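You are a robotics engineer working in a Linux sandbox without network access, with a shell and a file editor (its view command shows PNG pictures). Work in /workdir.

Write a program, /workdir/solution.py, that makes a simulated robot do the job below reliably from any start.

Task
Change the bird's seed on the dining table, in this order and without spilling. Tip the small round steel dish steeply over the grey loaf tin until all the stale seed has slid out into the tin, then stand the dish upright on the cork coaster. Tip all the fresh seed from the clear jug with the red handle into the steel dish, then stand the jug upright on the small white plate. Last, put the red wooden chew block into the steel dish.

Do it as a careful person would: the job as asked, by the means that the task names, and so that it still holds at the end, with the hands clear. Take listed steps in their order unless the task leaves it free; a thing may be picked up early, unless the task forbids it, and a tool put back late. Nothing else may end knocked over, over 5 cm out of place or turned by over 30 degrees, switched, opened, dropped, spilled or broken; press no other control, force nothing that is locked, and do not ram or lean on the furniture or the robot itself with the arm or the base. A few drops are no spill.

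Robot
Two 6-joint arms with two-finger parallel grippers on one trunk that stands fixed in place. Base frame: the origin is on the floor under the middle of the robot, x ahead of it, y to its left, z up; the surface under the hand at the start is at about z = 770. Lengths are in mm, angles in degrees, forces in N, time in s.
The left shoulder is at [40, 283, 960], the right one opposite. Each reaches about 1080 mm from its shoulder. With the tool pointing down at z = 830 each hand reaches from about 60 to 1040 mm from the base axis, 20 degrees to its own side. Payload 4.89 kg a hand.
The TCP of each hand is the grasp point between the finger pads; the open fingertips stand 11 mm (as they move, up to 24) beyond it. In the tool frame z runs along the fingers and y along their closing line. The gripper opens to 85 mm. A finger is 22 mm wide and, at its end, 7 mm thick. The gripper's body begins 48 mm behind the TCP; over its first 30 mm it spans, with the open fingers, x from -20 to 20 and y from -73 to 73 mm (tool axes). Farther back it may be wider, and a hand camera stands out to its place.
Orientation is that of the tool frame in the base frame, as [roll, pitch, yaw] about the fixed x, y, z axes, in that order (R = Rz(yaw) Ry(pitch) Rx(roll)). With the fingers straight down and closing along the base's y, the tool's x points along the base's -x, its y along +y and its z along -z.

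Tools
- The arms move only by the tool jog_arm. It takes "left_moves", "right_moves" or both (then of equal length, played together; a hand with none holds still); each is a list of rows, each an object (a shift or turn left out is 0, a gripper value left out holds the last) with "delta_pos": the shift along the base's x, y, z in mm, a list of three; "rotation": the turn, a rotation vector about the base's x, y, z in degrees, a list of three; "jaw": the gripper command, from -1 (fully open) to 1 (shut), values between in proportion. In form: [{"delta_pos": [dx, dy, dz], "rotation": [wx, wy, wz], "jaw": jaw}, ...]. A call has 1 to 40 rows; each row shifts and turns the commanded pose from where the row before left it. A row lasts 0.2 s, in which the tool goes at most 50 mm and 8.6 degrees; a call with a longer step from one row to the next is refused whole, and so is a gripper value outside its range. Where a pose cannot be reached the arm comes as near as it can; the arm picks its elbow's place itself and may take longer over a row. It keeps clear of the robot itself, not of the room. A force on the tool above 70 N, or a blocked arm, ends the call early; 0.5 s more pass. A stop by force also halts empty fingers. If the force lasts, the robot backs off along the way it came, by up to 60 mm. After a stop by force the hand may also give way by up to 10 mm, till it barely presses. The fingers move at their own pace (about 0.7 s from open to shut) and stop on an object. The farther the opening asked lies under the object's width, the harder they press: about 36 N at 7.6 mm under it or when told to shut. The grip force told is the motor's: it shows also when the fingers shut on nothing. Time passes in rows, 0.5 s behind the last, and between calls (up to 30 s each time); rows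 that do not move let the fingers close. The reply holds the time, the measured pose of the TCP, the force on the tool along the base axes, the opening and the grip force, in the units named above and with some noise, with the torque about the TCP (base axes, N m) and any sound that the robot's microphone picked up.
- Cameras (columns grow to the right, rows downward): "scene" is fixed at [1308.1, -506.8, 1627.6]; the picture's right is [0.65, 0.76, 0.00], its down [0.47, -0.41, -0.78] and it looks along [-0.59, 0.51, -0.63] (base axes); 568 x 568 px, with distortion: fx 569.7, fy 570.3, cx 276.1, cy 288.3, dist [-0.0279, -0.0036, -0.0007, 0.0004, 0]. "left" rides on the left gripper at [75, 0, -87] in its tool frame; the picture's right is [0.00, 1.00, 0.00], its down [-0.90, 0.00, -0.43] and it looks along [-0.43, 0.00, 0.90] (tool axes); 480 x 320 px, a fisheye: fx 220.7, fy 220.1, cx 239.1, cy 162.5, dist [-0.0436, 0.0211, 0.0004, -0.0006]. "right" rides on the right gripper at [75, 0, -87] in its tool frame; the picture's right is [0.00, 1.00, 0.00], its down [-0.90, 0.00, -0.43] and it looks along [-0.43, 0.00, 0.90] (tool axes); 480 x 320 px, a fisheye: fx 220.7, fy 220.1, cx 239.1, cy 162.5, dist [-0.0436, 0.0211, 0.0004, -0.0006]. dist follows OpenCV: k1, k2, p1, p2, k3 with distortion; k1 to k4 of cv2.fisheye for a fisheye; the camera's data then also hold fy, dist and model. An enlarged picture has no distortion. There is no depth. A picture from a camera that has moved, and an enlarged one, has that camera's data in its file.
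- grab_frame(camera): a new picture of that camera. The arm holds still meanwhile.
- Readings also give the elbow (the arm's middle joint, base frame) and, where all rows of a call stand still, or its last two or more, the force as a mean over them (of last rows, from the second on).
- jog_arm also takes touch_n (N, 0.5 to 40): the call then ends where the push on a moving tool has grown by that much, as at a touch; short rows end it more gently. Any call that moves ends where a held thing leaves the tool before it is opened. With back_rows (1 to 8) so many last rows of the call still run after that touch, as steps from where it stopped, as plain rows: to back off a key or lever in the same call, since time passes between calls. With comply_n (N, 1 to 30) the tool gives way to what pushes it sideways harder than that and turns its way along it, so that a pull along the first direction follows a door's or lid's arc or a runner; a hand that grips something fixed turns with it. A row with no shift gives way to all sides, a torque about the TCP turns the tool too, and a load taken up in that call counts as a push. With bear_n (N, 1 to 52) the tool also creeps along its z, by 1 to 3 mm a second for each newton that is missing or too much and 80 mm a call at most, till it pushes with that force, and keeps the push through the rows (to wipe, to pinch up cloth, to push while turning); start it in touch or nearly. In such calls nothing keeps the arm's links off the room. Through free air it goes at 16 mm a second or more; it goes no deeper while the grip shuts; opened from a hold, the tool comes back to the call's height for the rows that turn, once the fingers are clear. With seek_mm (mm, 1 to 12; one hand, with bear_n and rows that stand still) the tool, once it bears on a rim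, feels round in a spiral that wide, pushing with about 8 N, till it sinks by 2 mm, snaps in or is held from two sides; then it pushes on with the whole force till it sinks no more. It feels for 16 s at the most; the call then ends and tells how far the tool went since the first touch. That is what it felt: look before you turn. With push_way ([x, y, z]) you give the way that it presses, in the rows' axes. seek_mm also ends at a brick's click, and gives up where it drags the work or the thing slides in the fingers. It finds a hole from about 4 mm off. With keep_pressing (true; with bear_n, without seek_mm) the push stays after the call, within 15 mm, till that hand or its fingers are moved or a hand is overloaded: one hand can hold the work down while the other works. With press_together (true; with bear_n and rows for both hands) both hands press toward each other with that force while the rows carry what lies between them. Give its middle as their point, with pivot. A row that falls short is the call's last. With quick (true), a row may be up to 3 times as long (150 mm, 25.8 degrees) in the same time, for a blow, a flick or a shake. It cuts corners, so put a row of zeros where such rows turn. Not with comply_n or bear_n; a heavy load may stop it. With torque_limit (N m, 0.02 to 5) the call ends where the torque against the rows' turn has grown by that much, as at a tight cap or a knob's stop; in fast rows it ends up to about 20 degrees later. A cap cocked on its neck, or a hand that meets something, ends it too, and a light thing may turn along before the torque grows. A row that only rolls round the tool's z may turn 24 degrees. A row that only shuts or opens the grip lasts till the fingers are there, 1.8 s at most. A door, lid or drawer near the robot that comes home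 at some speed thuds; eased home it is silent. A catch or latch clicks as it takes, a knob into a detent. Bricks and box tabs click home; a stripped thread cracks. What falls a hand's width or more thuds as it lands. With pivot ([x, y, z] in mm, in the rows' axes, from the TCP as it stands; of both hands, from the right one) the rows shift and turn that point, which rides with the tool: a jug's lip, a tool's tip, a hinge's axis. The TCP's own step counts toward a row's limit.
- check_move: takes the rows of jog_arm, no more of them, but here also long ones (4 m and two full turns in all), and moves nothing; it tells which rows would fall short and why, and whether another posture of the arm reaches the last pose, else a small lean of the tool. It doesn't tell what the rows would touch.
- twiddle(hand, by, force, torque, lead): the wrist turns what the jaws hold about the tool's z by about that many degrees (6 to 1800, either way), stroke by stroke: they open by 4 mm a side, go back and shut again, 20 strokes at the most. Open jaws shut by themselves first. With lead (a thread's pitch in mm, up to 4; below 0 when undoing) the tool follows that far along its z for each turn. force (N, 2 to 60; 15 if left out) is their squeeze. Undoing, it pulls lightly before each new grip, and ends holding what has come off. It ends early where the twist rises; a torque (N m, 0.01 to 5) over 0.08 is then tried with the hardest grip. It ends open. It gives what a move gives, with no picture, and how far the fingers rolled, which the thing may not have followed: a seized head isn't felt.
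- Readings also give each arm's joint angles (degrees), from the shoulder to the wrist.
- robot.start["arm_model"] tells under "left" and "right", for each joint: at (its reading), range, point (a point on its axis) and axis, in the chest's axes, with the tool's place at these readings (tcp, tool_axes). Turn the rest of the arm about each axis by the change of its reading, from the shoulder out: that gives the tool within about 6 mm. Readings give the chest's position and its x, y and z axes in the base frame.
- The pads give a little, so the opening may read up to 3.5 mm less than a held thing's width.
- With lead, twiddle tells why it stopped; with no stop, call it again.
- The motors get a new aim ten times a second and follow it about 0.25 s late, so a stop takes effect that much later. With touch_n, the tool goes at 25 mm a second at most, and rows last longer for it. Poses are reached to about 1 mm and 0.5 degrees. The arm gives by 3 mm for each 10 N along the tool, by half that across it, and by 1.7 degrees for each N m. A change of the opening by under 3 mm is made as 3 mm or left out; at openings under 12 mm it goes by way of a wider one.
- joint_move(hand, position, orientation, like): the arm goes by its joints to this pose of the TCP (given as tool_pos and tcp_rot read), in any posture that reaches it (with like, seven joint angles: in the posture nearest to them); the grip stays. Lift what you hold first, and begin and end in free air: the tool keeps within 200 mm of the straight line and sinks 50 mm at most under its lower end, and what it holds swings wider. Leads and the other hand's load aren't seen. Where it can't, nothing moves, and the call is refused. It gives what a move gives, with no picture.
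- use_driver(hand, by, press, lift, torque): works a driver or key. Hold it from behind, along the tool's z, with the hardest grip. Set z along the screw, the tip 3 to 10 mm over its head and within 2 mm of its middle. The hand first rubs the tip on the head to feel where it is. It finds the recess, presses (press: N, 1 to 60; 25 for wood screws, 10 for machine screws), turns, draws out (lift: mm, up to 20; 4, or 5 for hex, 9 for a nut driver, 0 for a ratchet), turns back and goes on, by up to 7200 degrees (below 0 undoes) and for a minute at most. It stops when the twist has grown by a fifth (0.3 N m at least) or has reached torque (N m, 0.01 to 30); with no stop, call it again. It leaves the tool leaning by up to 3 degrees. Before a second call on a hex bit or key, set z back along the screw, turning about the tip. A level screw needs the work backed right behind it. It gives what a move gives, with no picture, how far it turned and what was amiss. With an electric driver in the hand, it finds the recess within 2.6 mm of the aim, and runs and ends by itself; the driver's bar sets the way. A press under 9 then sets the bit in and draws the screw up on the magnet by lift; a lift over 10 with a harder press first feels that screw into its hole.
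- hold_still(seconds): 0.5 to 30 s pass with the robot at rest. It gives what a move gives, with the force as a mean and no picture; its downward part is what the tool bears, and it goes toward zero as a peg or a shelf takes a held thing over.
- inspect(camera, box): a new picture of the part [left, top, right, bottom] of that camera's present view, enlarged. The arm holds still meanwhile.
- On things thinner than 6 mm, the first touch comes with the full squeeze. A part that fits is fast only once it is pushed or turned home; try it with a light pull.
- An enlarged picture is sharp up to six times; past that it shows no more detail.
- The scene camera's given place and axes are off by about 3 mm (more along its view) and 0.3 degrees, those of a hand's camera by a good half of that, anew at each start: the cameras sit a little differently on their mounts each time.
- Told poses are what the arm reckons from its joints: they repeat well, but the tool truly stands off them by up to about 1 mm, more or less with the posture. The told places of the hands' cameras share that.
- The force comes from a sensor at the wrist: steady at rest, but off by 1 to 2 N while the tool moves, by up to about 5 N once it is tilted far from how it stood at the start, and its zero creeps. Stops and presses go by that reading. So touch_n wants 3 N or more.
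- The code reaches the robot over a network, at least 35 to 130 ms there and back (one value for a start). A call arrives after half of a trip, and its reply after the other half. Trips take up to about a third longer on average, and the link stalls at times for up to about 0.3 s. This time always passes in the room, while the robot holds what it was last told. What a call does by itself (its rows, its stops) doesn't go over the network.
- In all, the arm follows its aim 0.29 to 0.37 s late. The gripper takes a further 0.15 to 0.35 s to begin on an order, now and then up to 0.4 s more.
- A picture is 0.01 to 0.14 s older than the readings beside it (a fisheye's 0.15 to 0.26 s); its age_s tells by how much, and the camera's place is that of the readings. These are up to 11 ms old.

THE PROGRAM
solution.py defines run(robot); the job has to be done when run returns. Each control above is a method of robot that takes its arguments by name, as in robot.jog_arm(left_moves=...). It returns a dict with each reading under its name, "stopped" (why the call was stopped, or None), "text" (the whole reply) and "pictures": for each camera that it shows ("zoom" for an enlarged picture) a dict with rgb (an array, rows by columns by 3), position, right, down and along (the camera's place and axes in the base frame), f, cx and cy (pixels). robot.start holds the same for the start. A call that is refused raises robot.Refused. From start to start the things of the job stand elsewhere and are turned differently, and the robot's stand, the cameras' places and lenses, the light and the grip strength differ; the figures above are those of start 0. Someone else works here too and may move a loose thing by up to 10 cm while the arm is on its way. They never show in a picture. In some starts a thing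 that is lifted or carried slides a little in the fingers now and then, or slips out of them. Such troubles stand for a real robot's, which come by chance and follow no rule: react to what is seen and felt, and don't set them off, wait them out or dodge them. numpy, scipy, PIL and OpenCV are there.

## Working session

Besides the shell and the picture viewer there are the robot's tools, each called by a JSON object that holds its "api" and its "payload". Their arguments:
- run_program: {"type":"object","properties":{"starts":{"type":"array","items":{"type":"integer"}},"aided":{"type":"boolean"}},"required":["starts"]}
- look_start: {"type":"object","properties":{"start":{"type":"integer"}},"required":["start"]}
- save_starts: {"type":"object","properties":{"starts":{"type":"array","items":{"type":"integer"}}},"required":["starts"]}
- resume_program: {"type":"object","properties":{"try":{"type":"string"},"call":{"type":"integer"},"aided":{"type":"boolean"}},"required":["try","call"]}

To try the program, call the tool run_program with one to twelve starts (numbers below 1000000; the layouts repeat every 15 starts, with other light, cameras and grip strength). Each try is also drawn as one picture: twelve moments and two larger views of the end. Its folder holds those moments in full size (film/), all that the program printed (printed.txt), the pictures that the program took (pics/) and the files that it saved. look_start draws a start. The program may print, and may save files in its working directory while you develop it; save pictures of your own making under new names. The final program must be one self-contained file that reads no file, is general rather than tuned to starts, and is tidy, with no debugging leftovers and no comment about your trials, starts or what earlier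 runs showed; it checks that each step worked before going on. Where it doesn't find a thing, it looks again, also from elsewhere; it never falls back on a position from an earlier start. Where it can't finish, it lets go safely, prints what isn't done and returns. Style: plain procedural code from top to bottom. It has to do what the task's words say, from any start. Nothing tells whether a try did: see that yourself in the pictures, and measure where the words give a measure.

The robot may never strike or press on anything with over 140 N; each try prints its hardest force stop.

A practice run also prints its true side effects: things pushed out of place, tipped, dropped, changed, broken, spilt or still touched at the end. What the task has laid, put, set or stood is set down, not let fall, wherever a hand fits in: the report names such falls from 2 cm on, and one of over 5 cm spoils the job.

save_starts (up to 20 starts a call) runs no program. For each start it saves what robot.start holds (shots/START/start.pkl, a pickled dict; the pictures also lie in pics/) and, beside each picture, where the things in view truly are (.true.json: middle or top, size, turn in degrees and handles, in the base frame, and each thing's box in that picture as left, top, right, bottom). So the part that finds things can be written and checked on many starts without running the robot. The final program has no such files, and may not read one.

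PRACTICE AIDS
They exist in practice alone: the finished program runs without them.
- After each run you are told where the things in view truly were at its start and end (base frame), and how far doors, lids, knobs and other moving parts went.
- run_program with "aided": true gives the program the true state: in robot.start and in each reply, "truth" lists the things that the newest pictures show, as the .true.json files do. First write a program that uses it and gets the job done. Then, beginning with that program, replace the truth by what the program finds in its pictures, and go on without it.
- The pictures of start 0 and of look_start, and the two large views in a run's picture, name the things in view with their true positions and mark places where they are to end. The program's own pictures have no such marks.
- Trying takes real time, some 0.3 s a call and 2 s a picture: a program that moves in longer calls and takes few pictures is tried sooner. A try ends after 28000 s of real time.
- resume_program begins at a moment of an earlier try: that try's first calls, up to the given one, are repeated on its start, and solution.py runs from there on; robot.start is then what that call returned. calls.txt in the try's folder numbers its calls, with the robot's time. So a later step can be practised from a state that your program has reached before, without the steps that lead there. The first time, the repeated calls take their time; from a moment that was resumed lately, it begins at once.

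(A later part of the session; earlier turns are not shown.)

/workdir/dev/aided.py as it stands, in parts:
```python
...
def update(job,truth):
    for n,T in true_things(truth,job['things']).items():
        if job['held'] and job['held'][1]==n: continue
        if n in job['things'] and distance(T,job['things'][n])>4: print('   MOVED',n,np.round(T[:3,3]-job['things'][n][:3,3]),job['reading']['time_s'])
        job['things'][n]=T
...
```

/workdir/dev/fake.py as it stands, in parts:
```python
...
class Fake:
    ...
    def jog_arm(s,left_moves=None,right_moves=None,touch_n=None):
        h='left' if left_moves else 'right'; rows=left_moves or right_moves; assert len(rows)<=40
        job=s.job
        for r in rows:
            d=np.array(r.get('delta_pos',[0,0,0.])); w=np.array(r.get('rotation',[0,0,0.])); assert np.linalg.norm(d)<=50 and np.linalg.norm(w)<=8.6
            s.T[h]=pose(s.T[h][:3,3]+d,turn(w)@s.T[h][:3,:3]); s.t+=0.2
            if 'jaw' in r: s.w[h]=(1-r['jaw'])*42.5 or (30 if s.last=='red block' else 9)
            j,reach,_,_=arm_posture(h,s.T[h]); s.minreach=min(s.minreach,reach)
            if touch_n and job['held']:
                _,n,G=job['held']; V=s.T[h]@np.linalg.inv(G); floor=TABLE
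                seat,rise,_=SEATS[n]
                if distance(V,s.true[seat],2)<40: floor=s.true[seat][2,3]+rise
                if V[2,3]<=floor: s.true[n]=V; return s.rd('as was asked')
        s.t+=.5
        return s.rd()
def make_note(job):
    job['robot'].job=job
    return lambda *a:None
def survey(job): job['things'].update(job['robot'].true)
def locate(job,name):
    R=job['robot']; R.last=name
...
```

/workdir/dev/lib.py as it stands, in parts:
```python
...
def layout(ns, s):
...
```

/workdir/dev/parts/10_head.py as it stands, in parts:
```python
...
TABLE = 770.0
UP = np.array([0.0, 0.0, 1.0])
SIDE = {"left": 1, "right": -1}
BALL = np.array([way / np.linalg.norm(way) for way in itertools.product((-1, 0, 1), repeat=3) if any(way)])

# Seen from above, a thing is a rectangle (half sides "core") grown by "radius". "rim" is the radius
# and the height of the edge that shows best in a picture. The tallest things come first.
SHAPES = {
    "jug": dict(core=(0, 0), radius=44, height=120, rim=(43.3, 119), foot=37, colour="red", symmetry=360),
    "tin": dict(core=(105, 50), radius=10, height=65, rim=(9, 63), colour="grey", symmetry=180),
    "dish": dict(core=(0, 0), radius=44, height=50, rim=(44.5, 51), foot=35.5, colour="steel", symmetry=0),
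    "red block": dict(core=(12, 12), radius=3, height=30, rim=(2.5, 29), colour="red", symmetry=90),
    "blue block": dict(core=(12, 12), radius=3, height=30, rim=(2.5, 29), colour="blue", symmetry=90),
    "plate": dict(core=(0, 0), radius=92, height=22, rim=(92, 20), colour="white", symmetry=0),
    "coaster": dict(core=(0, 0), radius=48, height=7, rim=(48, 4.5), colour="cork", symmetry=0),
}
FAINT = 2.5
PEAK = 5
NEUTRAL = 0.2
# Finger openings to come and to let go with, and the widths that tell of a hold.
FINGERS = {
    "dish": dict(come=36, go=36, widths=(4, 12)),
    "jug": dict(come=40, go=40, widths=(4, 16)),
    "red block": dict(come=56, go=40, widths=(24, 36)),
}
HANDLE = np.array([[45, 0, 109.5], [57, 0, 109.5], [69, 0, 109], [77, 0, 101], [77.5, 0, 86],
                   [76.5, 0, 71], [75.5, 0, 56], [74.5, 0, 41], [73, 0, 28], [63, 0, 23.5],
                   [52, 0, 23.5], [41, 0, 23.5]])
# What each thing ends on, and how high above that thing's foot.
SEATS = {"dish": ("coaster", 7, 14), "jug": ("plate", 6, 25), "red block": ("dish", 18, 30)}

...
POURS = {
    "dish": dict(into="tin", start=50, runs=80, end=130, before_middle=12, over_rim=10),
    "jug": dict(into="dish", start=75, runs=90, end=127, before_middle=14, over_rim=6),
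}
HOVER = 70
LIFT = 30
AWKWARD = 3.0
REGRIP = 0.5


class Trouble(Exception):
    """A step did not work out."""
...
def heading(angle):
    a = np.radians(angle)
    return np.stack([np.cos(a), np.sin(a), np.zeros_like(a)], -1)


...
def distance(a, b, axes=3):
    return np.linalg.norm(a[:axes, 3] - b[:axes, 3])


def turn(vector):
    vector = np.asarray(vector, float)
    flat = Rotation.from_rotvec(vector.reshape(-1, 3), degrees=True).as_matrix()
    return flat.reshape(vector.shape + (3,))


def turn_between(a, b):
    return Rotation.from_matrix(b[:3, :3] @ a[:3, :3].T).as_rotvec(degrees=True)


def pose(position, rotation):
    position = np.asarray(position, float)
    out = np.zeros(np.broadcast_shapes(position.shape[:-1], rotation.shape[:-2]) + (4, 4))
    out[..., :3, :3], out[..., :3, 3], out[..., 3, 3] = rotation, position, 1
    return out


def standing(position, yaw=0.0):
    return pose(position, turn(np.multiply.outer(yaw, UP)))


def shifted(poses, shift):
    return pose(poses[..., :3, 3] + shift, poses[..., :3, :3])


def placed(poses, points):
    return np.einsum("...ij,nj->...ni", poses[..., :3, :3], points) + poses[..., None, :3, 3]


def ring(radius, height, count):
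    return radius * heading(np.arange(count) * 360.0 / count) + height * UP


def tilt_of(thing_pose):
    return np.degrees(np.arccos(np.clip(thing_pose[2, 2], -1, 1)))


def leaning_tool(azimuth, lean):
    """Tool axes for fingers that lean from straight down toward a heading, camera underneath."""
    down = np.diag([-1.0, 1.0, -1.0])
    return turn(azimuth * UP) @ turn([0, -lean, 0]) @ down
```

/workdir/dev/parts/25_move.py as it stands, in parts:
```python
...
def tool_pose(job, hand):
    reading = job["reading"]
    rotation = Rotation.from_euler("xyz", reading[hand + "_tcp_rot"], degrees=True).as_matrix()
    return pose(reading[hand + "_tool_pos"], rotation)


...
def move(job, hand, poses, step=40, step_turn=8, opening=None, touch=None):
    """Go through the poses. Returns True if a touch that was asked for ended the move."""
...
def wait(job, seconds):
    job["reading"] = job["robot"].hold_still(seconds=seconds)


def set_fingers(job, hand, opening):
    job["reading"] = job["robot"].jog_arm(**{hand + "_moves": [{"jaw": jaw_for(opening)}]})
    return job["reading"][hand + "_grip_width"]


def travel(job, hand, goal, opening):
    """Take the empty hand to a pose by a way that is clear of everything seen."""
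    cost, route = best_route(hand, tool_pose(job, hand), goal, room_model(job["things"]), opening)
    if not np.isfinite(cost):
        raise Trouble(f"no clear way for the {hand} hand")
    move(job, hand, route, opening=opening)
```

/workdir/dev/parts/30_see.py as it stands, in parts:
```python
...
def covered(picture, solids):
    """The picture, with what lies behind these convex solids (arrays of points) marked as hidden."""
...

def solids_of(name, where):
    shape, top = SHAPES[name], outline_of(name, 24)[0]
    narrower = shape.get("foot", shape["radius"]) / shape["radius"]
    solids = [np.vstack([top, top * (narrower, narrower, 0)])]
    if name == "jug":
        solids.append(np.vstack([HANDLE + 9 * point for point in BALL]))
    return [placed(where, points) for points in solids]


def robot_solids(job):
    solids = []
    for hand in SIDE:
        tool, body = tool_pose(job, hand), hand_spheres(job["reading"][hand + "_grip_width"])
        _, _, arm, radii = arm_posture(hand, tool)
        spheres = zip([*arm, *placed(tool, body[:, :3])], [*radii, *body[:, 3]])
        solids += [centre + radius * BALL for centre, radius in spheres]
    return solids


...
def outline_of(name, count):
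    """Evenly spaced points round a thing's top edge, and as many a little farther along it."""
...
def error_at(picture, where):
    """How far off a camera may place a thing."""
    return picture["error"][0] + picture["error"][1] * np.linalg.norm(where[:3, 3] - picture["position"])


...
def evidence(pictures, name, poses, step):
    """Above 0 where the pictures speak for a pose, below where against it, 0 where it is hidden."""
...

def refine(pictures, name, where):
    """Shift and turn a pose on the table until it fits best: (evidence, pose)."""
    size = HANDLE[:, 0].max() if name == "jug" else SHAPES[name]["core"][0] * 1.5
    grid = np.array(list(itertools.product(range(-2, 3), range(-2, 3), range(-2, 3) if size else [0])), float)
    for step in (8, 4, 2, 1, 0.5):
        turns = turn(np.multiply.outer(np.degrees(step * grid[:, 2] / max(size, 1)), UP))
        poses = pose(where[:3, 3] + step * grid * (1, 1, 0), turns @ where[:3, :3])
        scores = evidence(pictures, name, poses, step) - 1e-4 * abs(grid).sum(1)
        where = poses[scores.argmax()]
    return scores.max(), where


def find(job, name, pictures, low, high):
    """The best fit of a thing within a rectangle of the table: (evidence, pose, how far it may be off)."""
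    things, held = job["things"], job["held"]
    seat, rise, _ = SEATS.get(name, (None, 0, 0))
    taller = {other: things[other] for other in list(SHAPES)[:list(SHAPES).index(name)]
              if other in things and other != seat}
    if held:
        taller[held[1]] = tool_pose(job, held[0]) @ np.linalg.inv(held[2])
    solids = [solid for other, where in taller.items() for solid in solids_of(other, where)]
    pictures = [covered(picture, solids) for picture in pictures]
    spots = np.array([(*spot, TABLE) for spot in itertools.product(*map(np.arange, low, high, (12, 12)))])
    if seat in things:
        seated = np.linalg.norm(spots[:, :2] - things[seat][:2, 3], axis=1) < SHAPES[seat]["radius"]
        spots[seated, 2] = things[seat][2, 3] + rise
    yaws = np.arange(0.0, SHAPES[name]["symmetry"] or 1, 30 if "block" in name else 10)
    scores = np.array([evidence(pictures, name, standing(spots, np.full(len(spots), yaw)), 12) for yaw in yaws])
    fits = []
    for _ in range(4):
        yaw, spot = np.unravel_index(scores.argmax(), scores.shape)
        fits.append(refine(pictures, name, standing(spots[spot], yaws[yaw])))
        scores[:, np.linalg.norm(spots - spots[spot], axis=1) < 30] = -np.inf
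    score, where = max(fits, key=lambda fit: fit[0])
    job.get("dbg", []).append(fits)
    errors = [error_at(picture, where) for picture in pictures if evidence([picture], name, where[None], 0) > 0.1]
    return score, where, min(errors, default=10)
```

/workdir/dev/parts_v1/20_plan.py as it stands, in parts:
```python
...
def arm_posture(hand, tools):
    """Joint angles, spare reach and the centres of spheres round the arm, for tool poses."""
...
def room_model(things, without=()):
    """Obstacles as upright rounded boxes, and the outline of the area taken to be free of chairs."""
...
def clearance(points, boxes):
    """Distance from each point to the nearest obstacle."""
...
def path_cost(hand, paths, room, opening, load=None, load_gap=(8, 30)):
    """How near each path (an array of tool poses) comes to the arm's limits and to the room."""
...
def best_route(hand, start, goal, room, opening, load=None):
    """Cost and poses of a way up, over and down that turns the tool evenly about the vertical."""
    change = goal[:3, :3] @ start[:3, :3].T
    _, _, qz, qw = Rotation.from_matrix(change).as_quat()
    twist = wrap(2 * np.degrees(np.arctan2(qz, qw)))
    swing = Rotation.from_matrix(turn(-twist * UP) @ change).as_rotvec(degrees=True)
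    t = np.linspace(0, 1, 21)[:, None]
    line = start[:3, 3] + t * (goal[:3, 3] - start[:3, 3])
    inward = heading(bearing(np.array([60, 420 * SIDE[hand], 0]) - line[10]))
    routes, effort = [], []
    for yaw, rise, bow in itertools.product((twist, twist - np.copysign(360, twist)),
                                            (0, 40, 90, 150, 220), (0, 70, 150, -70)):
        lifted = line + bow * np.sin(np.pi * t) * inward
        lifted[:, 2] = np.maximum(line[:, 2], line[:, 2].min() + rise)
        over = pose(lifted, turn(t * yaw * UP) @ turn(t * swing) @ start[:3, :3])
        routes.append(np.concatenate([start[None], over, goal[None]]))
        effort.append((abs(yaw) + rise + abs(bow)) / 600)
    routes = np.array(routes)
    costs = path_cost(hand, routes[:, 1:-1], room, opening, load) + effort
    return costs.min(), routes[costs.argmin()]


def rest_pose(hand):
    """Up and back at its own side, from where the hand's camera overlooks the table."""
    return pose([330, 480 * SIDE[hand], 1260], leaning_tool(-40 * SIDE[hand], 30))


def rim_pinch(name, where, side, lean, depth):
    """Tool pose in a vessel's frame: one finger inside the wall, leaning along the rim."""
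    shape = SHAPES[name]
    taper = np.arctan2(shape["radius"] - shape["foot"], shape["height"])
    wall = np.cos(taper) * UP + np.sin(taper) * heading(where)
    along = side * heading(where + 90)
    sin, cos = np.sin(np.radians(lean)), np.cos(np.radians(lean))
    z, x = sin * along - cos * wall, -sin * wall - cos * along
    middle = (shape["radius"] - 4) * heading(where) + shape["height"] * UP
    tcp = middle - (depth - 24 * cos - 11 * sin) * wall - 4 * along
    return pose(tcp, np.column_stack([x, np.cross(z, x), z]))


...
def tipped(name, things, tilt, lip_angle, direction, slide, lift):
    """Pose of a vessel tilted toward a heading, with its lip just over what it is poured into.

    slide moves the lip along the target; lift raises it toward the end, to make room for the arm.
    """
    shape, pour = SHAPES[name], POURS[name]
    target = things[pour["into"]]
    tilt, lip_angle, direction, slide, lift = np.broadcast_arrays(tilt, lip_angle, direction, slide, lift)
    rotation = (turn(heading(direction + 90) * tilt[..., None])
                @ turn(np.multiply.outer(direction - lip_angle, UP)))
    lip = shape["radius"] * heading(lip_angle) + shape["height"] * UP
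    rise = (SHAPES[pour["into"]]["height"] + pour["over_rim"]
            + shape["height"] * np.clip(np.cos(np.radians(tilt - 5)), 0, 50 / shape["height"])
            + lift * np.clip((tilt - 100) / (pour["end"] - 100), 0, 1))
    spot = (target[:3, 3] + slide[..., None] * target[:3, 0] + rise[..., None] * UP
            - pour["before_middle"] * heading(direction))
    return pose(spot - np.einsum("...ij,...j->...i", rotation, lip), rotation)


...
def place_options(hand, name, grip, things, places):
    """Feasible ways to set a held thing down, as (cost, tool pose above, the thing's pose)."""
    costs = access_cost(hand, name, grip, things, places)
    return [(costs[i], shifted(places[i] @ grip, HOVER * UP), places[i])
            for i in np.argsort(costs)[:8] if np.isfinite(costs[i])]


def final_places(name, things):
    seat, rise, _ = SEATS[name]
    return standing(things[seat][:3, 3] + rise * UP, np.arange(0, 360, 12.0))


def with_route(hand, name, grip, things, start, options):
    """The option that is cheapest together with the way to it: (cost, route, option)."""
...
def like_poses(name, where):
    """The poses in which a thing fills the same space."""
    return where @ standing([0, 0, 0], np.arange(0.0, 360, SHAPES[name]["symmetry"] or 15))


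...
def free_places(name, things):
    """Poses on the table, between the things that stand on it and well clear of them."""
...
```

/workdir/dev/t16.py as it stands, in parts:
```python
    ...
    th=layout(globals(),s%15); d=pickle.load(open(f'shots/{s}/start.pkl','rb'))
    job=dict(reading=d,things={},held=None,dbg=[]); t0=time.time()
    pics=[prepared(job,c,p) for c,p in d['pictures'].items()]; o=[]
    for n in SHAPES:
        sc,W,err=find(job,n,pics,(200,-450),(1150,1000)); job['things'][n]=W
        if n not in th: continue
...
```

```bash
cd /workdir && python3 - <<'E'
p='/workdir/dev/parts/10_head.py'; s=open(p).read()
a=s.index('# Seen from above'); b=s.index('# Finger openings')
s=s[:a]+'''# Seen from above, a thing is a rectangle (half sides "core") grown by "radius".
# "rim" is the radius and the height of the edge that shows best in a picture.
SHAPES = {
    "plate": dict(core=(0, 0), radius=92, height=22, rim=(92, 19), colour="white", symmetry=0),
    "coaster": dict(core=(0, 0), radius=48, height=7, rim=(48, 4.5), colour="cork", symmetry=0),
    "jug": dict(core=(0, 0), radius=44, height=120, rim=(43.7, 119), foot=37, colour="red", symmetry=360),
    "tin": dict(core=(105, 50), radius=10, height=65, rim=(9, 63), colour="grey", symmetry=180),
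    "dish": dict(core=(0, 0), radius=44, height=50, rim=(45.5, 51), foot=35.5, colour="steel", symmetry=0),
    "red block": dict(core=(12, 12), radius=3, height=30, rim=(2.5, 29), colour="red", symmetry=90),
    "blue block": dict(core=(12, 12), radius=3, height=30, rim=(2.5, 29), colour="blue", symmetry=90),
}
FAINT = 2.5
PEAK = 5
NEUTRAL = 0.2
FOUND = 0.25
SEARCHED = ((150, -650), (1250, 1050))
'''+s[b:]
s=s.replace('"red block": ("dish", 18, 30)','"red block": ("dish", 12, 30)').replace("REGRIP = 0.5\n","REGRIP = 0.5\nATTEMPTS = 14\n")
open(p,'w').write(s)

p='/workdir/dev/parts/20_plan.py'; s=open(p).read()
s=s.replace('''shape["height"] * np.clip(np.cos(np.radians(tilt - 5)), 0, 50 / shape["height"])''','''50 * np.maximum(np.cos(np.radians(tilt - 5)), 0)''')
a=s.index('    routes, effort = [], []'); b=s.index('    routes = np.array(routes)')
s=s[:a]+'''    climb = goal[2, 3] - start[2, 3]
    paces = [t] if load is None else [t, t ** 3 if climb > 0 else 1 - (1 - t) ** 3]
    routes, effort = [], []
    for yaw, rise, bow, pace in itertools.product((twist, twist - np.copysign(360, twist)),
                                                  (0, 30, 70, 130, 220), (0, 70, 150, -70), paces):
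        way = line + bow * np.sin(np.pi * t) * inward
        way[:, 2] = np.maximum(start[2, 3] + pace[:, 0] * climb, line[:, 2].min() + rise)
        over = pose(way, turn(t * yaw * UP) @ turn(pace * swing) @ start[:3, :3])
        routes.append(np.concatenate([start[None], over, goal[None]]))
        effort.append((abs(yaw) + rise + abs(bow) + 2 * (way[:, 2].mean() - line[:, 2].min())) / 600)
'''+s[b:]
s=s.replace('''    """Cost and poses of a way up, over and down that turns the tool evenly about the vertical."""''','''    """Cost and poses of a way up, over and down, as low as what stands in between allows."""''')
a=s.index('def rest_pose'); b=s.index('def rim_pinch')
s=s[:a]+'''def lookouts(hand):
    """Poses high over the table for the hand's camera; the first, far back, is where the hand rests."""
    side = SIDE[hand]
    return [pose([x, y * side, z], leaning_tool(azimuth * side, lean)) for x, y, z, azimuth, lean
            in ((330, 480, 1260, -45, 40), (480, 260, 1220, 0, 10), (700, 260, 1150, 30, 15))]


'''+s[b:]
s=s.replace('rest_pose(hand)','lookouts(hand)[0]')
open(p,'w').write(s)

p='/workdir/dev/parts/30_see.py'; s=open(p).read()
a=s.index('def solids_of'); b=s.index('def robot_solids')
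s=s[:a]+'''def solids_of(name, where):
    """The opaque parts of a thing; of the clear jug, these are its handle and the seed."""
    if name == "jug":
        solids = [np.vstack([ring(36, height, 12) for height in (0, 30)])]
        solids += [np.vstack([a + 7 * BALL, b + 7 * BALL]) for a, b in zip(HANDLE, HANDLE[1:])]
    else:
        shape, top = SHAPES[name], outline_of(name, 24)[0]
        narrower = shape.get("foot", shape["radius"]) / shape["radius"]
        solids = [np.vstack([top, top * (narrower, narrower, 0)])]
    return [placed(where, points) for points in solids]


'''+s[b:]
a=s.index('def refine')
s=s[:a]+'''def refine(pictures, name, where):
    """Shift and turn a pose on the table until it fits best: (evidence, pose)."""
    size = HANDLE[:, 0].max() if name == "jug" else SHAPES[name]["core"][0] * 1.5
    grid = np.array(list(itertools.product(range(-2, 3), range(-2, 3), range(-2, 3) if size else [0])), float)
    for step in (6, 4, 2, 1, 0.5):
        turns = turn(np.multiply.outer(np.degrees(step * grid[:, 2] / max(size, 1)), UP))
        poses = pose(where[:3, 3] + step * grid * (1, 1, 0), turns @ where[:3, :3])
        scores = evidence(pictures, name, poses, step) - 1e-4 * abs(grid).sum(1)
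        where = poses[scores.argmax()]
    return scores.max(), where


def unhidden(job, name, pictures):
    """The pictures, less what is held and what is taller than the thing and may stand before it."""
    seat = SEATS.get(name, [None])[0]
    before = {other: where for other, where in job["things"].items()
              if other != seat and SHAPES[other]["height"] > SHAPES[name]["height"]}
    if job["held"]:
        hand, held, grip = job["held"]
        before[held] = tool_pose(job, hand) @ np.linalg.inv(grip)
    solids = [solid for other, where in before.items() for solid in solids_of(other, where)]
    return [covered(picture, solids) for picture in pictures]


def free_spots(job, name, low, high):
    """A grid of places for a thing's foot, on the table or on its seat, where nothing else stands."""
    things = job["things"]
    spots = np.array([(*spot, TABLE) for spot in itertools.product(*map(np.arange, low, high, (12, 12)))])
    seat, rise, _ = SEATS.get(name, (None, 0, 0))
    if seat in things:
        seated = np.linalg.norm(spots[:, :2] - things[seat][:2, 3], axis=1) < SHAPES[seat]["radius"]
        spots[seated, 2] = things[seat][2, 3] + rise
    if name != "dish":
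        return spots
    others = room_model(things, set(SHAPES) - {"plate", "jug", "tin"} | {(job["held"] or "  ")[1]})
    return spots[clearance(spots, others["boxes"][1:]) > SHAPES[name]["radius"] / 2]


def find(job, name, pictures, low, high):
    """Search a rectangle of the table for a thing, note its pose, and tell whether it was found."""
    pictures, spots = unhidden(job, name, pictures), free_spots(job, name, low, high)
    yaws = np.arange(0.0, SHAPES[name]["symmetry"] or 1, 30 if "block" in name else 10)
    scores = np.array([evidence(pictures, name, standing(spots, np.full(len(spots), yaw)), 12) for yaw in yaws])
    fits, last = [], job["things"].get(name)
    for _ in range(3):
        yaw, spot = np.unravel_index(scores.argmax(), scores.shape)
        fits.append(refine(pictures, name, standing(spots[spot], yaws[yaw])))
        scores[:, np.linalg.norm(spots - spots[spot], axis=1) < 30] = -np.inf
    if last is not None:
        score, where = refine(pictures, name, last)
        fits.append((score + 0.15 * (distance(where, last) < 15), where))
    score, where = max(fits, key=lambda fit: fit[0])
    job.get("dbg", []).append(fits)
    if score < FOUND:
        return False
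    error = min([error_at(picture, where) for picture in pictures
                 if evidence([picture], name, where[None], 0)[0] > 0.1], default=8)
    if last is None or error < job["errors"][name] + 0.5 or distance(where, last, 2) > 3 * error:
        job["things"][name], job["errors"][name] = where, error
    return True


def find_again(job, name, pictures):
    last = job["things"].get(name)
    return last is not None and find(job, name, pictures, last[:2, 3] - 132, last[:2, 3] + 133)


def locate(job, name):
    """The pose of a thing after a new look at where it was."""
    shape = SHAPES[name]
    middle = job["things"][name][:3, 3] + shape["height"] / 2 * UP
    if not find_again(job, name, look(job, spot=middle, span=120 + shape["radius"] + shape["core"][0])):
        raise Trouble(f"the {name} is not to be seen where it was")
    return job["things"][name]


def survey(job):
    """Find every thing, looking from other places while one that the job needs is missing."""
    missing = list(SHAPES)
    for views in zip(*map(lookouts, SIDE)):
        for hand, view in zip(SIDE, views):
            travel(job, hand, view, 85)
        pictures = look(job)
        missing = [name for name in missing
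                   if not (find_again(job, name, pictures) or find(job, name, pictures, *SEARCHED))]
        if missing in ([], ["blue block"]):
            break
    for hand in SIDE:
        travel(job, hand, lookouts(hand)[0], 85)
    if missing not in ([], ["blue block"]):
        raise Trouble(f"cannot find the {' and the '.join(missing)}")


def grip_as_seen(job, hand, name, grip):
    """The grip, corrected by what the hand's camera shows of a slide between the pads."""
    pictures, tool = look(job, [hand]), tool_pose(job, hand)
    slides = np.array(list(itertools.product(range(-4, 5, 2), range(-10, 11), range(-4, 5, 2))), float)
    moves = pose(slides * (1, 0, 1), turn(slides * (0, 1, 0)))
    scores = evidence(pictures, name, tool @ moves @ np.linalg.inv(grip), 2)
    best = np.argmax(scores - 0.02 * np.linalg.norm(slides * (1, 0.5, 1), axis=1))
    job.get("dbg", []).append((slides[best], scores[best], scores[len(scores) // 2]))
    return grip @ np.linalg.inv(moves[best])


def seed_left(job, hand, name):
    look(job, [hand], job["things"][name][:3, 3] + 10 * UP, 50)
    return False
'''
open(p,'w').write(s)

p='/workdir/dev/parts/25_move.py'; s=open(p).read()
s=s.replace('''    cost, route = best_route(hand, tool_pose(job, hand), goal,''','''    if distance(tool_pose(job, hand), goal) < 3:
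        return
    cost, route = best_route(hand, tool_pose(job, hand), goal,''')
open(p,'w').write(s)
E
cat > dev/parts/50_task.py <<'E'

# ---------------------------------------------------------------- handling

def view_poses(job, hand, hover, opening):
    """Over the hover pose, and then leaning less so that the camera looks down, as the arm allows."""
    lean = np.degrees(np.arccos(np.clip(-hover[2, 2], -1, 1)))
    for less, rise in itertools.product((lean - 15, lean - 25, lean - 35, lean - 45), (40, 10)):
        high = shifted(hover, rise * UP)
        view = high @ pose([0, 0, 0], turn([0, max(less, 0), 0]))
        if path_cost(hand, np.array([[view, high]]), room_model(job["things"]), opening)[0] < 2:
            return high, view
    return hover, hover


def still_there(job, name, where):
    """The pose of a thing as seen now, unless it has been moved away."""
    seen = min(like_poses(name, locate(job, name)), key=lambda like: abs(turn_between(like, where)[2]))
    if distance(seen, where) > 20 or abs(turn_between(seen, where)[2]) > 15:
        raise Trouble(f"the {name} is no longer where it was")
    return seen


def feel_hold(job):
    """Raise unless the thing is still between the fingers."""
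    hand, name, _ = job["held"]
    wait(job, 0.5)
    least, most = FINGERS[name]["widths"]
    if not least <= job["reading"][hand + "_grip_width"] <= most:
        job["held"] = None
        set_fingers(job, hand, FINGERS[name]["go"])
        raise Trouble(f"the fingers do not hold the {name}")


def check_hold(job):
    """The grip as it is now, after any slide of the thing in the fingers."""
    feel_hold(job)
    hand, name, grip = job["held"]
    if name in POURS:
        job["held"] = (hand, name, grip_as_seen(job, hand, name, grip))
    return job["held"][2]


def pick_up(job, hand, name, grip, where):
    opening = FINGERS[name]["come"]
    high, view = view_poses(job, hand, shifted(where @ grip, HOVER * UP), opening)
    travel(job, hand, high, opening)
    move(job, hand, view)
    where = still_there(job, name, where)
    move(job, hand, [high, shifted(where @ grip, 40 * UP)], step=20)
    where = still_there(job, name, where)
    if move(job, hand, [shifted(where @ grip, 36 * UP), where @ grip], touch=5):
        raise Trouble(f"the fingers met something on the way down to the {name}")
    still_there(job, name, where)
    set_fingers(job, hand, 0)
    job["held"], job["errors"][name] = (hand, name, grip), np.inf
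    feel_hold(job)
    move(job, hand, shifted(where @ grip, LIFT * UP), step=8)


def carry_to(job, target, options_for):
    """Carry the held thing to the best of the options, which are made anew if the target has moved."""
    for _ in range(4):
        grip = check_hold(job)
        hand, name, _ = job["held"]
        before = job["things"].get(target)
        options = options_for(hand, name, grip, job["things"])
        _, route, option = with_route(hand, name, grip, job["things"], tool_pose(job, hand), options)
        if option is None:
            raise Trouble(f"no clear way to carry the {name}")
        move(job, hand, route, step=20, step_turn=5)
        check_hold(job)
        if target is None or distance(locate(job, target), before) < 15:
            return option
    raise Trouble(f"the {target} does not stay in its place")


def pour_out(job):
    hand, name, _ = job["held"]
    pour = POURS[name]
    settings = carry_to(job, pour["into"], pour_options)[2]
    grip = job["held"][2]
    try:
        for first, last, pace in ((pour["start"], pour["runs"], 2.5), (pour["runs"], pour["end"], 1)):
            path = tipped(name, job["things"], np.linspace(first, last, 9), *settings) @ grip
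            move(job, hand, path, step=6, step_turn=pace)
            grip = check_hold(job)
        sway = 4 * heading(settings[1])
        move(job, hand, [shifted(path[-1], side * sway) for side in (1, -1) * 4 + (0,)], step=8)
        wait(job, 1)
        feel_hold(job)
        job["emptied"].add(name)
    finally:
        tilt = tilt_of(tool_pose(job, hand) @ np.linalg.inv(grip))
        move(job, hand, tipped(name, job["things"], np.linspace(tilt, pour["start"], 9), *settings) @ grip,
             step=20, step_turn=4)


def set_down(job, stop=None):
    """Stand the held thing on its seat, or at one of the given poses on the table, and let go."""
    hand, name, _ = job["held"]
    seat = SEATS[name][0] if stop is None else None
    place = carry_to(job, seat, lambda hand, name, grip, things: place_options(
        hand, name, grip, things, final_places(name, things) if seat else stop))[2]
    if seat:
        place = pose(final_places(name, job["things"])[0, :3, 3], place[:3, :3])
    tool = place @ job["held"][2]
    move(job, hand, [shifted(tool, HOVER * UP), shifted(tool, 30 * UP)], step=12)
    touched = move(job, hand, shifted(tool, -20 * UP), step=3, touch=4)
    if not touched or distance(tool_pose(job, hand), tool) > 16:
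        move(job, hand, shifted(tool, HOVER * UP), step=12)
        raise Trouble(f"the {name} did not come to stand where it should")
    opening, hover = FINGERS[name]["go"], shifted(tool_pose(job, hand), HOVER * UP)
    set_fingers(job, hand, opening)
    job["held"], job["things"][name] = None, place
    move(job, hand, hover, step=10)
    high, view = view_poses(job, hand, hover, opening)
    move(job, hand, [high, view], step=20)
    locate(job, name)
    if name in job["emptied"] and name not in job["checked"]:
        job["checked"].add(name)
        if seed_left(job, hand, name):
            job["emptied"].remove(name)
    move(job, hand, high)


def clear_hands(job):
    """Put down whatever is held, then take both hands up and out of the way."""
    if job["held"]:
        try:
            set_down(job, free_places(job["held"][1], job["things"]))
        except Trouble as trouble:
            print("trouble:", trouble)
    for hand in SIDE:
        here = tool_pose(job, hand)
        if job["held"] and job["held"][0] == hand:
            set_fingers(job, hand, FINGERS[job["held"][1]]["go"])
            job["held"] = None
        if here[2, 3] < TABLE + 180:
            move(job, hand, shifted(here, HOVER * UP), step=15)
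        travel(job, hand, lookouts(hand)[0], 85)


# ---------------------------------------------------------------- the job

def open_steps(job):
    """What is still to do, in order, as (thing, whether it must be poured out first, words)."""
    steps = []
    for name, (seat, _, slack) in SEATS.items():
        pour = name in POURS and name not in job["emptied"]
        if pour:
            steps.append((name, True, f"tip the {name} out into the {POURS[name]['into']}"))
        things = job["things"]
        if pour or name not in things or seat not in things or distance(things[name], things[seat], 2) > slack:
            steps.append((name, False, f"put the {name} {'into' if seat == 'dish' else 'on'} the {seat}"))
    return steps


def run(robot):
    job = dict(robot=robot, reading=robot.start, things={}, errors={}, held=None, emptied=set(), checked=set())
    job["first"] = {hand: tool_pose(job, hand) for hand in SIDE}
    for attempts_left in range(ATTEMPTS, -1, -1):
        try:
            clear_hands(job)
            survey(job)
            if not open_steps(job):
                print("done")
                return
            if attempts_left:
                name, pour, words = open_steps(job)[0]
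                print("next:", words)
                hand, grip, where, pour, stop = plan_carry(name, job["things"], pour)
                pick_up(job, hand, name, grip, where)
                if pour:
                    pour_out(job)
                set_down(job, None if stop is None else stop[None])
        except (Trouble, robot.Refused) as trouble:
            print("trouble:", trouble)
    print("not done:", "; ".join(words for _, _, words in open_steps(job)) or "the last look at the table")
E
cat > dev/logger.py <<'E'

# ---- practice logging
import pickle, time as _time
_L=dict(log=[],truth=[],t=0)
class _Proxy:
    def __init__(s,r): s._r=r; s.start=r.start; s.Refused=r.Refused
    def __getattr__(s,k):
        f=getattr(s._r,k)
        def g(**a):
            out=f(**a)
            if k in('grab_frame','inspect'): _L['truth']+=[t for t in out.get('truth',[]) if not any(t['centre']==u['centre'] for u in _L['truth'])]
            if k=='jog_arm' and out['stopped'] and 'as was asked' in out['stopped']: _L['touch']=out
            return out
        return g
_NAMES={'bird seed cup':'dish','loaf tin':'tin','cork coaster':'coaster','measuring jug':'jug','side plate':'plate'}
def _true(name,near):
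    c=[t for t in _L['truth'] if _NAMES.get(t['name'],'block')==name.split()[-1]]
    if not c: return None,None
    t=min(c,key=lambda t:np.linalg.norm(np.array(t['centre'])-near[:3,3]))
    p=np.array(t['centre'],float); p[2]=t['foot_top_z'][0]; p+=heading(np.float64(t['yaw']))*{'dish':2,'jug':-18}.get(name,0)
    return standing(p,float(t['yaw'])),t
_look,_find,_gas,_run,_plan=look,find,grip_as_seen,run,plan_carry
def look(job,cameras=("scene","left","right"),spot=None,span=0):
    import sys
    job.setdefault('dbg',[]); _L['truth']=[]; _L['job']=job
    pics=_look(job,cameras,spot,span); f=sys._getframe(1)
    _L['log'].append(dict(tag=f.f_code.co_name,name=f.f_locals.get('name'),caller=f.f_back.f_code.co_name,
        pics={('scene' if p['error'][0]==2 else min(SIDE,key=lambda h:np.linalg.norm(tool_pose(job,h)[:3,3]-p['position']))):{k:v for k,v in p.items() if k not in('maps','clear')} for p in pics},
        truth=_L['truth'],things=dict(job['things']),errors=dict(job['errors']),held=job['held'],reading={k:v for k,v in job['reading'].items() if k not in('pictures','text','truth')}))
    return pics
def find(job,name,pictures,low,high):
    ok=_find(job,name,pictures,low,high); fits=job['dbg'][-1]; sc,W=max(fits,key=lambda f:f[0])
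    T,t=_true(name,W); e=_L['log'][-1]; alt=max([f[0] for f in fits if distance(f[1],W)>25],default=0)
    kept=job['things'].get(name,W); err=distance(kept,T,2) if T is not None else -1
    if e['tag']=='locate' or not ok or err>9 or sc<0.5 or alt>0.6*sc:
        sym=SHAPES[name]['symmetry']; dy=(turn_between(T,kept)[2]+sym/2)%sym-sym/2 if sym and T is not None else 0
        print(f"   {len(_L['log'])-1} t{job['reading']['time_s']:.0f} {e['tag']} {name} sc {sc:.2f} alt {alt:.2f} err {err:.1f} (new {distance(W,T,2) if T is not None else -1:.1f}) yaw {dy:.0f} s {job['errors'].get(name,0):.1f}"+(f" TILT {t['tilt']}" if t and t['tilt']>4 else ''))
    return ok
def grip_as_seen(job,hand,name,grip):
    new=_gas(job,hand,name,grip); V=tool_pose(job,hand)@np.linalg.inv(new); T,t=_true(name,V); sl,s1,s0=job['dbg'][-1]
    c=placed(V,np.array([[18 if name=='jug' else 0,0,SHAPES[name]['height']/2]]))[0]
    print(f"   {len(_L['log'])-1} t{job['reading']['time_s']:.0f} held {name} {sl} {s0:.2f}>{s1:.2f} w {job['reading'][hand+'_grip_width']}", *(('off',np.round(np.array(t['centre'])-c),'tilt',t['tilt'],round(tilt_of(V))) if t else ()))
    return new
def plan_carry(name,things,pour):
    t0=_time.process_time(); r=_plan(name,things,pour)
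    print(f"   plan {r[0]} grip {np.round(r[1][:3,3])} lean {np.degrees(np.arccos(-r[1][2,2])):.0f} pour {r[3]} stop {None if r[4] is None else np.round(r[4][:2,3])} cpu {_time.process_time()-t0:.0f}")
    return r
def run(robot):
    try: _run(_Proxy(robot))
    finally: pickle.dump(_L['log'],open('log.pkl','wb'))
E
python3 - <<'E'
p='/workdir/dev/fake.py'; s=open(p).read()
s=s.replace('''def make_note(job):
    job['robot'].job=job
    return lambda *a:None
def survey(job): job['things'].update(job['robot'].true)''','''def survey(job):
    job['robot'].job=job; job['things'].update(job['robot'].true)''')
s=s.replace("        job=s.job\n","        job=getattr(s,'job',{'held':None})\n")
s=s.replace("            if touch_n and job['held']:","            if job['held']: s.hs.append((job['held'][1],(s.T[h]@np.linalg.inv(job['held'][2]))))\n            if touch_n and job['held']:")
s=s.replace("s.t=0\n","s.t=0; s.hs=[]\n")
open(p,'w').write(s)
E
export OMP_NUM_THREADS=1 OPENBLAS_NUM_THREADS=1; (python3 dev/fake.py "for s in range(0,15,2): trial(s)" > /tmp/a.txt 2>&1 &  python3 dev/fake.py "for s in range(1,15,2): trial(s)" > /tmp/b.txt 2>&1; wait); cat /tmp/a.txt /tmp/b.txt
```

```text
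0  done | 4 carries [] robot 189s cpu 29s reach 54
2  done | 4 carries [] robot 195s cpu 27s reach 83
4  done | 3 carries [] robot 166s cpu 13s reach 53
6  done | 3 carries [] robot 163s cpu 12s reach 32
8  done | 3 carries [] robot 167s cpu 71s reach 10
10  done | 4 carries [] robot 198s cpu 71s reach 16
12  done | 3 carries [] robot 167s cpu 81s reach 50
14  done | 4 carries [] robot 195s cpu 74s reach 32
1  not done: the last look at the table | 4 carries ['trouble: no clear way for the right hand'] robot 195s cpu 77s reach 4
3  done | 3 carries [] robot 165s cpu 59s reach 28
5  done | 3 carries [] robot 166s cpu 65s reach 7
7  done | 3 carries [] robot 167s cpu 53s reach 8
9  done | 3 carries [] robot 164s cpu 12s reach 38
11  done | 3 carries [] robot 159s cpu 100s reach 16
13  done | 3 carries [] robot 167s cpu 63s reach 14
```

```bash
cd /workdir && cat > /tmp/d1.py <<'E'
import sys; sys.argv=['x','0']
exec(open('dev/fake.py').read().split("if __name__")[0])
np.set_printoptions(precision=1,suppress=True,linewidth=200)
R=Fake(1); R.true=layout(globals(),1); R.move=None; R.minreach=999
_tr=travel; n=[0]
def travel(job,hand,goal,opening):
    try: _tr(job,hand,goal,opening)
    except Trouble:
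        T=tool_pose(job,hand); j,reach,_,_=arm_posture(hand,T)
        print('FAIL',hand,T[:3,3],T[:3,2],'joints',j,'reach',reach,'cost here',path_cost(hand,np.array([[T,T]]),room_model(job['things']),opening))
        raise SystemExit
run(R)
E
OMP_NUM_THREADS=1 python3 /tmp/d1.py
```

```text
next: tip the dish out into the tin
next: tip the jug out into the dish
next: tip the jug out into the dish
next: put the red block into the dish
FAIL right [1017.   -61.   996.2] [ 0.6  0.1 -0.8] joints [ 71.6  12.  118.7  90.7   1. ] reach 4.479786898505154 cost here [inf]
```

```bash
cd /workdir && python3 - <<'E'
p='/workdir/dev/parts/50_task.py'; s=open(p).read()
s=s.replace('''        if here[2, 3] < TABLE + 180:
            move(job, hand, shifted(here, HOVER * UP), step=15)
''','''        lifts = [shifted(here, rise * UP) for rise in (HOVER, 45, 20)]
        lifts = [lift for lift in lifts if arm_posture(hand, lift)[1] > 8]
        if lifts and here[2, 3] < TABLE + 180:
            move(job, hand, lifts[0], step=15)
''')
open(p,'w').write(s)
E
export OMP_NUM_THREADS=1 OPENBLAS_NUM_THREADS=1; (python3 dev/fake.py "trial(1)" > /tmp/a.txt 2>&1 &  sed -i "s/things={},held=None,dbg=\[\]/things={},errors={},held=None,dbg=[]/; s/sc,W,err=find(job,n,pics,(200,-450),(1150,1000)); job\['things'\]\[n\]=W/ok=find(job,n,pics,*SEARCHED); sc,W=max(job['dbg'][-1],key=lambda f:f[0])/" dev/t16.py; python3 dev/t16.py "[2,4,5,6,7,14,17]" > /tmp/b.txt 2>&1; wait); cat /tmp/a.txt /tmp/b.txt; cat dev/parts/*.py dev/logger.py > solution.py
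```

```text
1  done | 4 carries [] robot 200s cpu 76s reach 7
2 15s dish sc 0.35 alt 0.25 e 4 true 0.35;
4 15s
5 15s
6 15s dish sc 0.21 alt 0.09 e 7 true 0.20;
7 14s
14 13s jug sc 0.62 alt 0.37 e 7 true 0.62;
17 13s dish sc 0.24 alt 0.05 e 8 true 0.25; blue block sc 0.25 alt 0.01 e 9 true 0.25;
plate 7 score [1.31 1.33 1.79] alt [0.01 0.1 ] err [2.55 4.61 4.61] yaw [0. 0. 0.]
coaster 7 score [1.09 1.15 1.21] alt [0.05 0.09] err [4.12 6.22 7.16] yaw [0. 0. 0.]
jug 7 score [0.52 0.53 0.62] alt [0.28 0.37] err [ 6.05  9.05 11.36] yaw [1.15 1.78 2.18]
tin 7 score [0.54 0.63 0.72] alt [0.22 0.29] err [5.52 6.57 6.95] yaw [0.54 1.22 1.27]
dish 7 score [0.21 0.23 0.43] alt [0.09 0.25] err [6.28 7.75 8.29] yaw [0. 0. 0.]
red block 7 score [0.44 0.51 0.7 ] alt [0.03 0.05] err [3.16 4.08 4.74] yaw [0.77 2.03 3.45]
blue block 4 score [0.25 0.37 0.88] alt [0.03 0.05] err [5.35 7.73 8.73] yaw [0.34 0.68 0.68]
```

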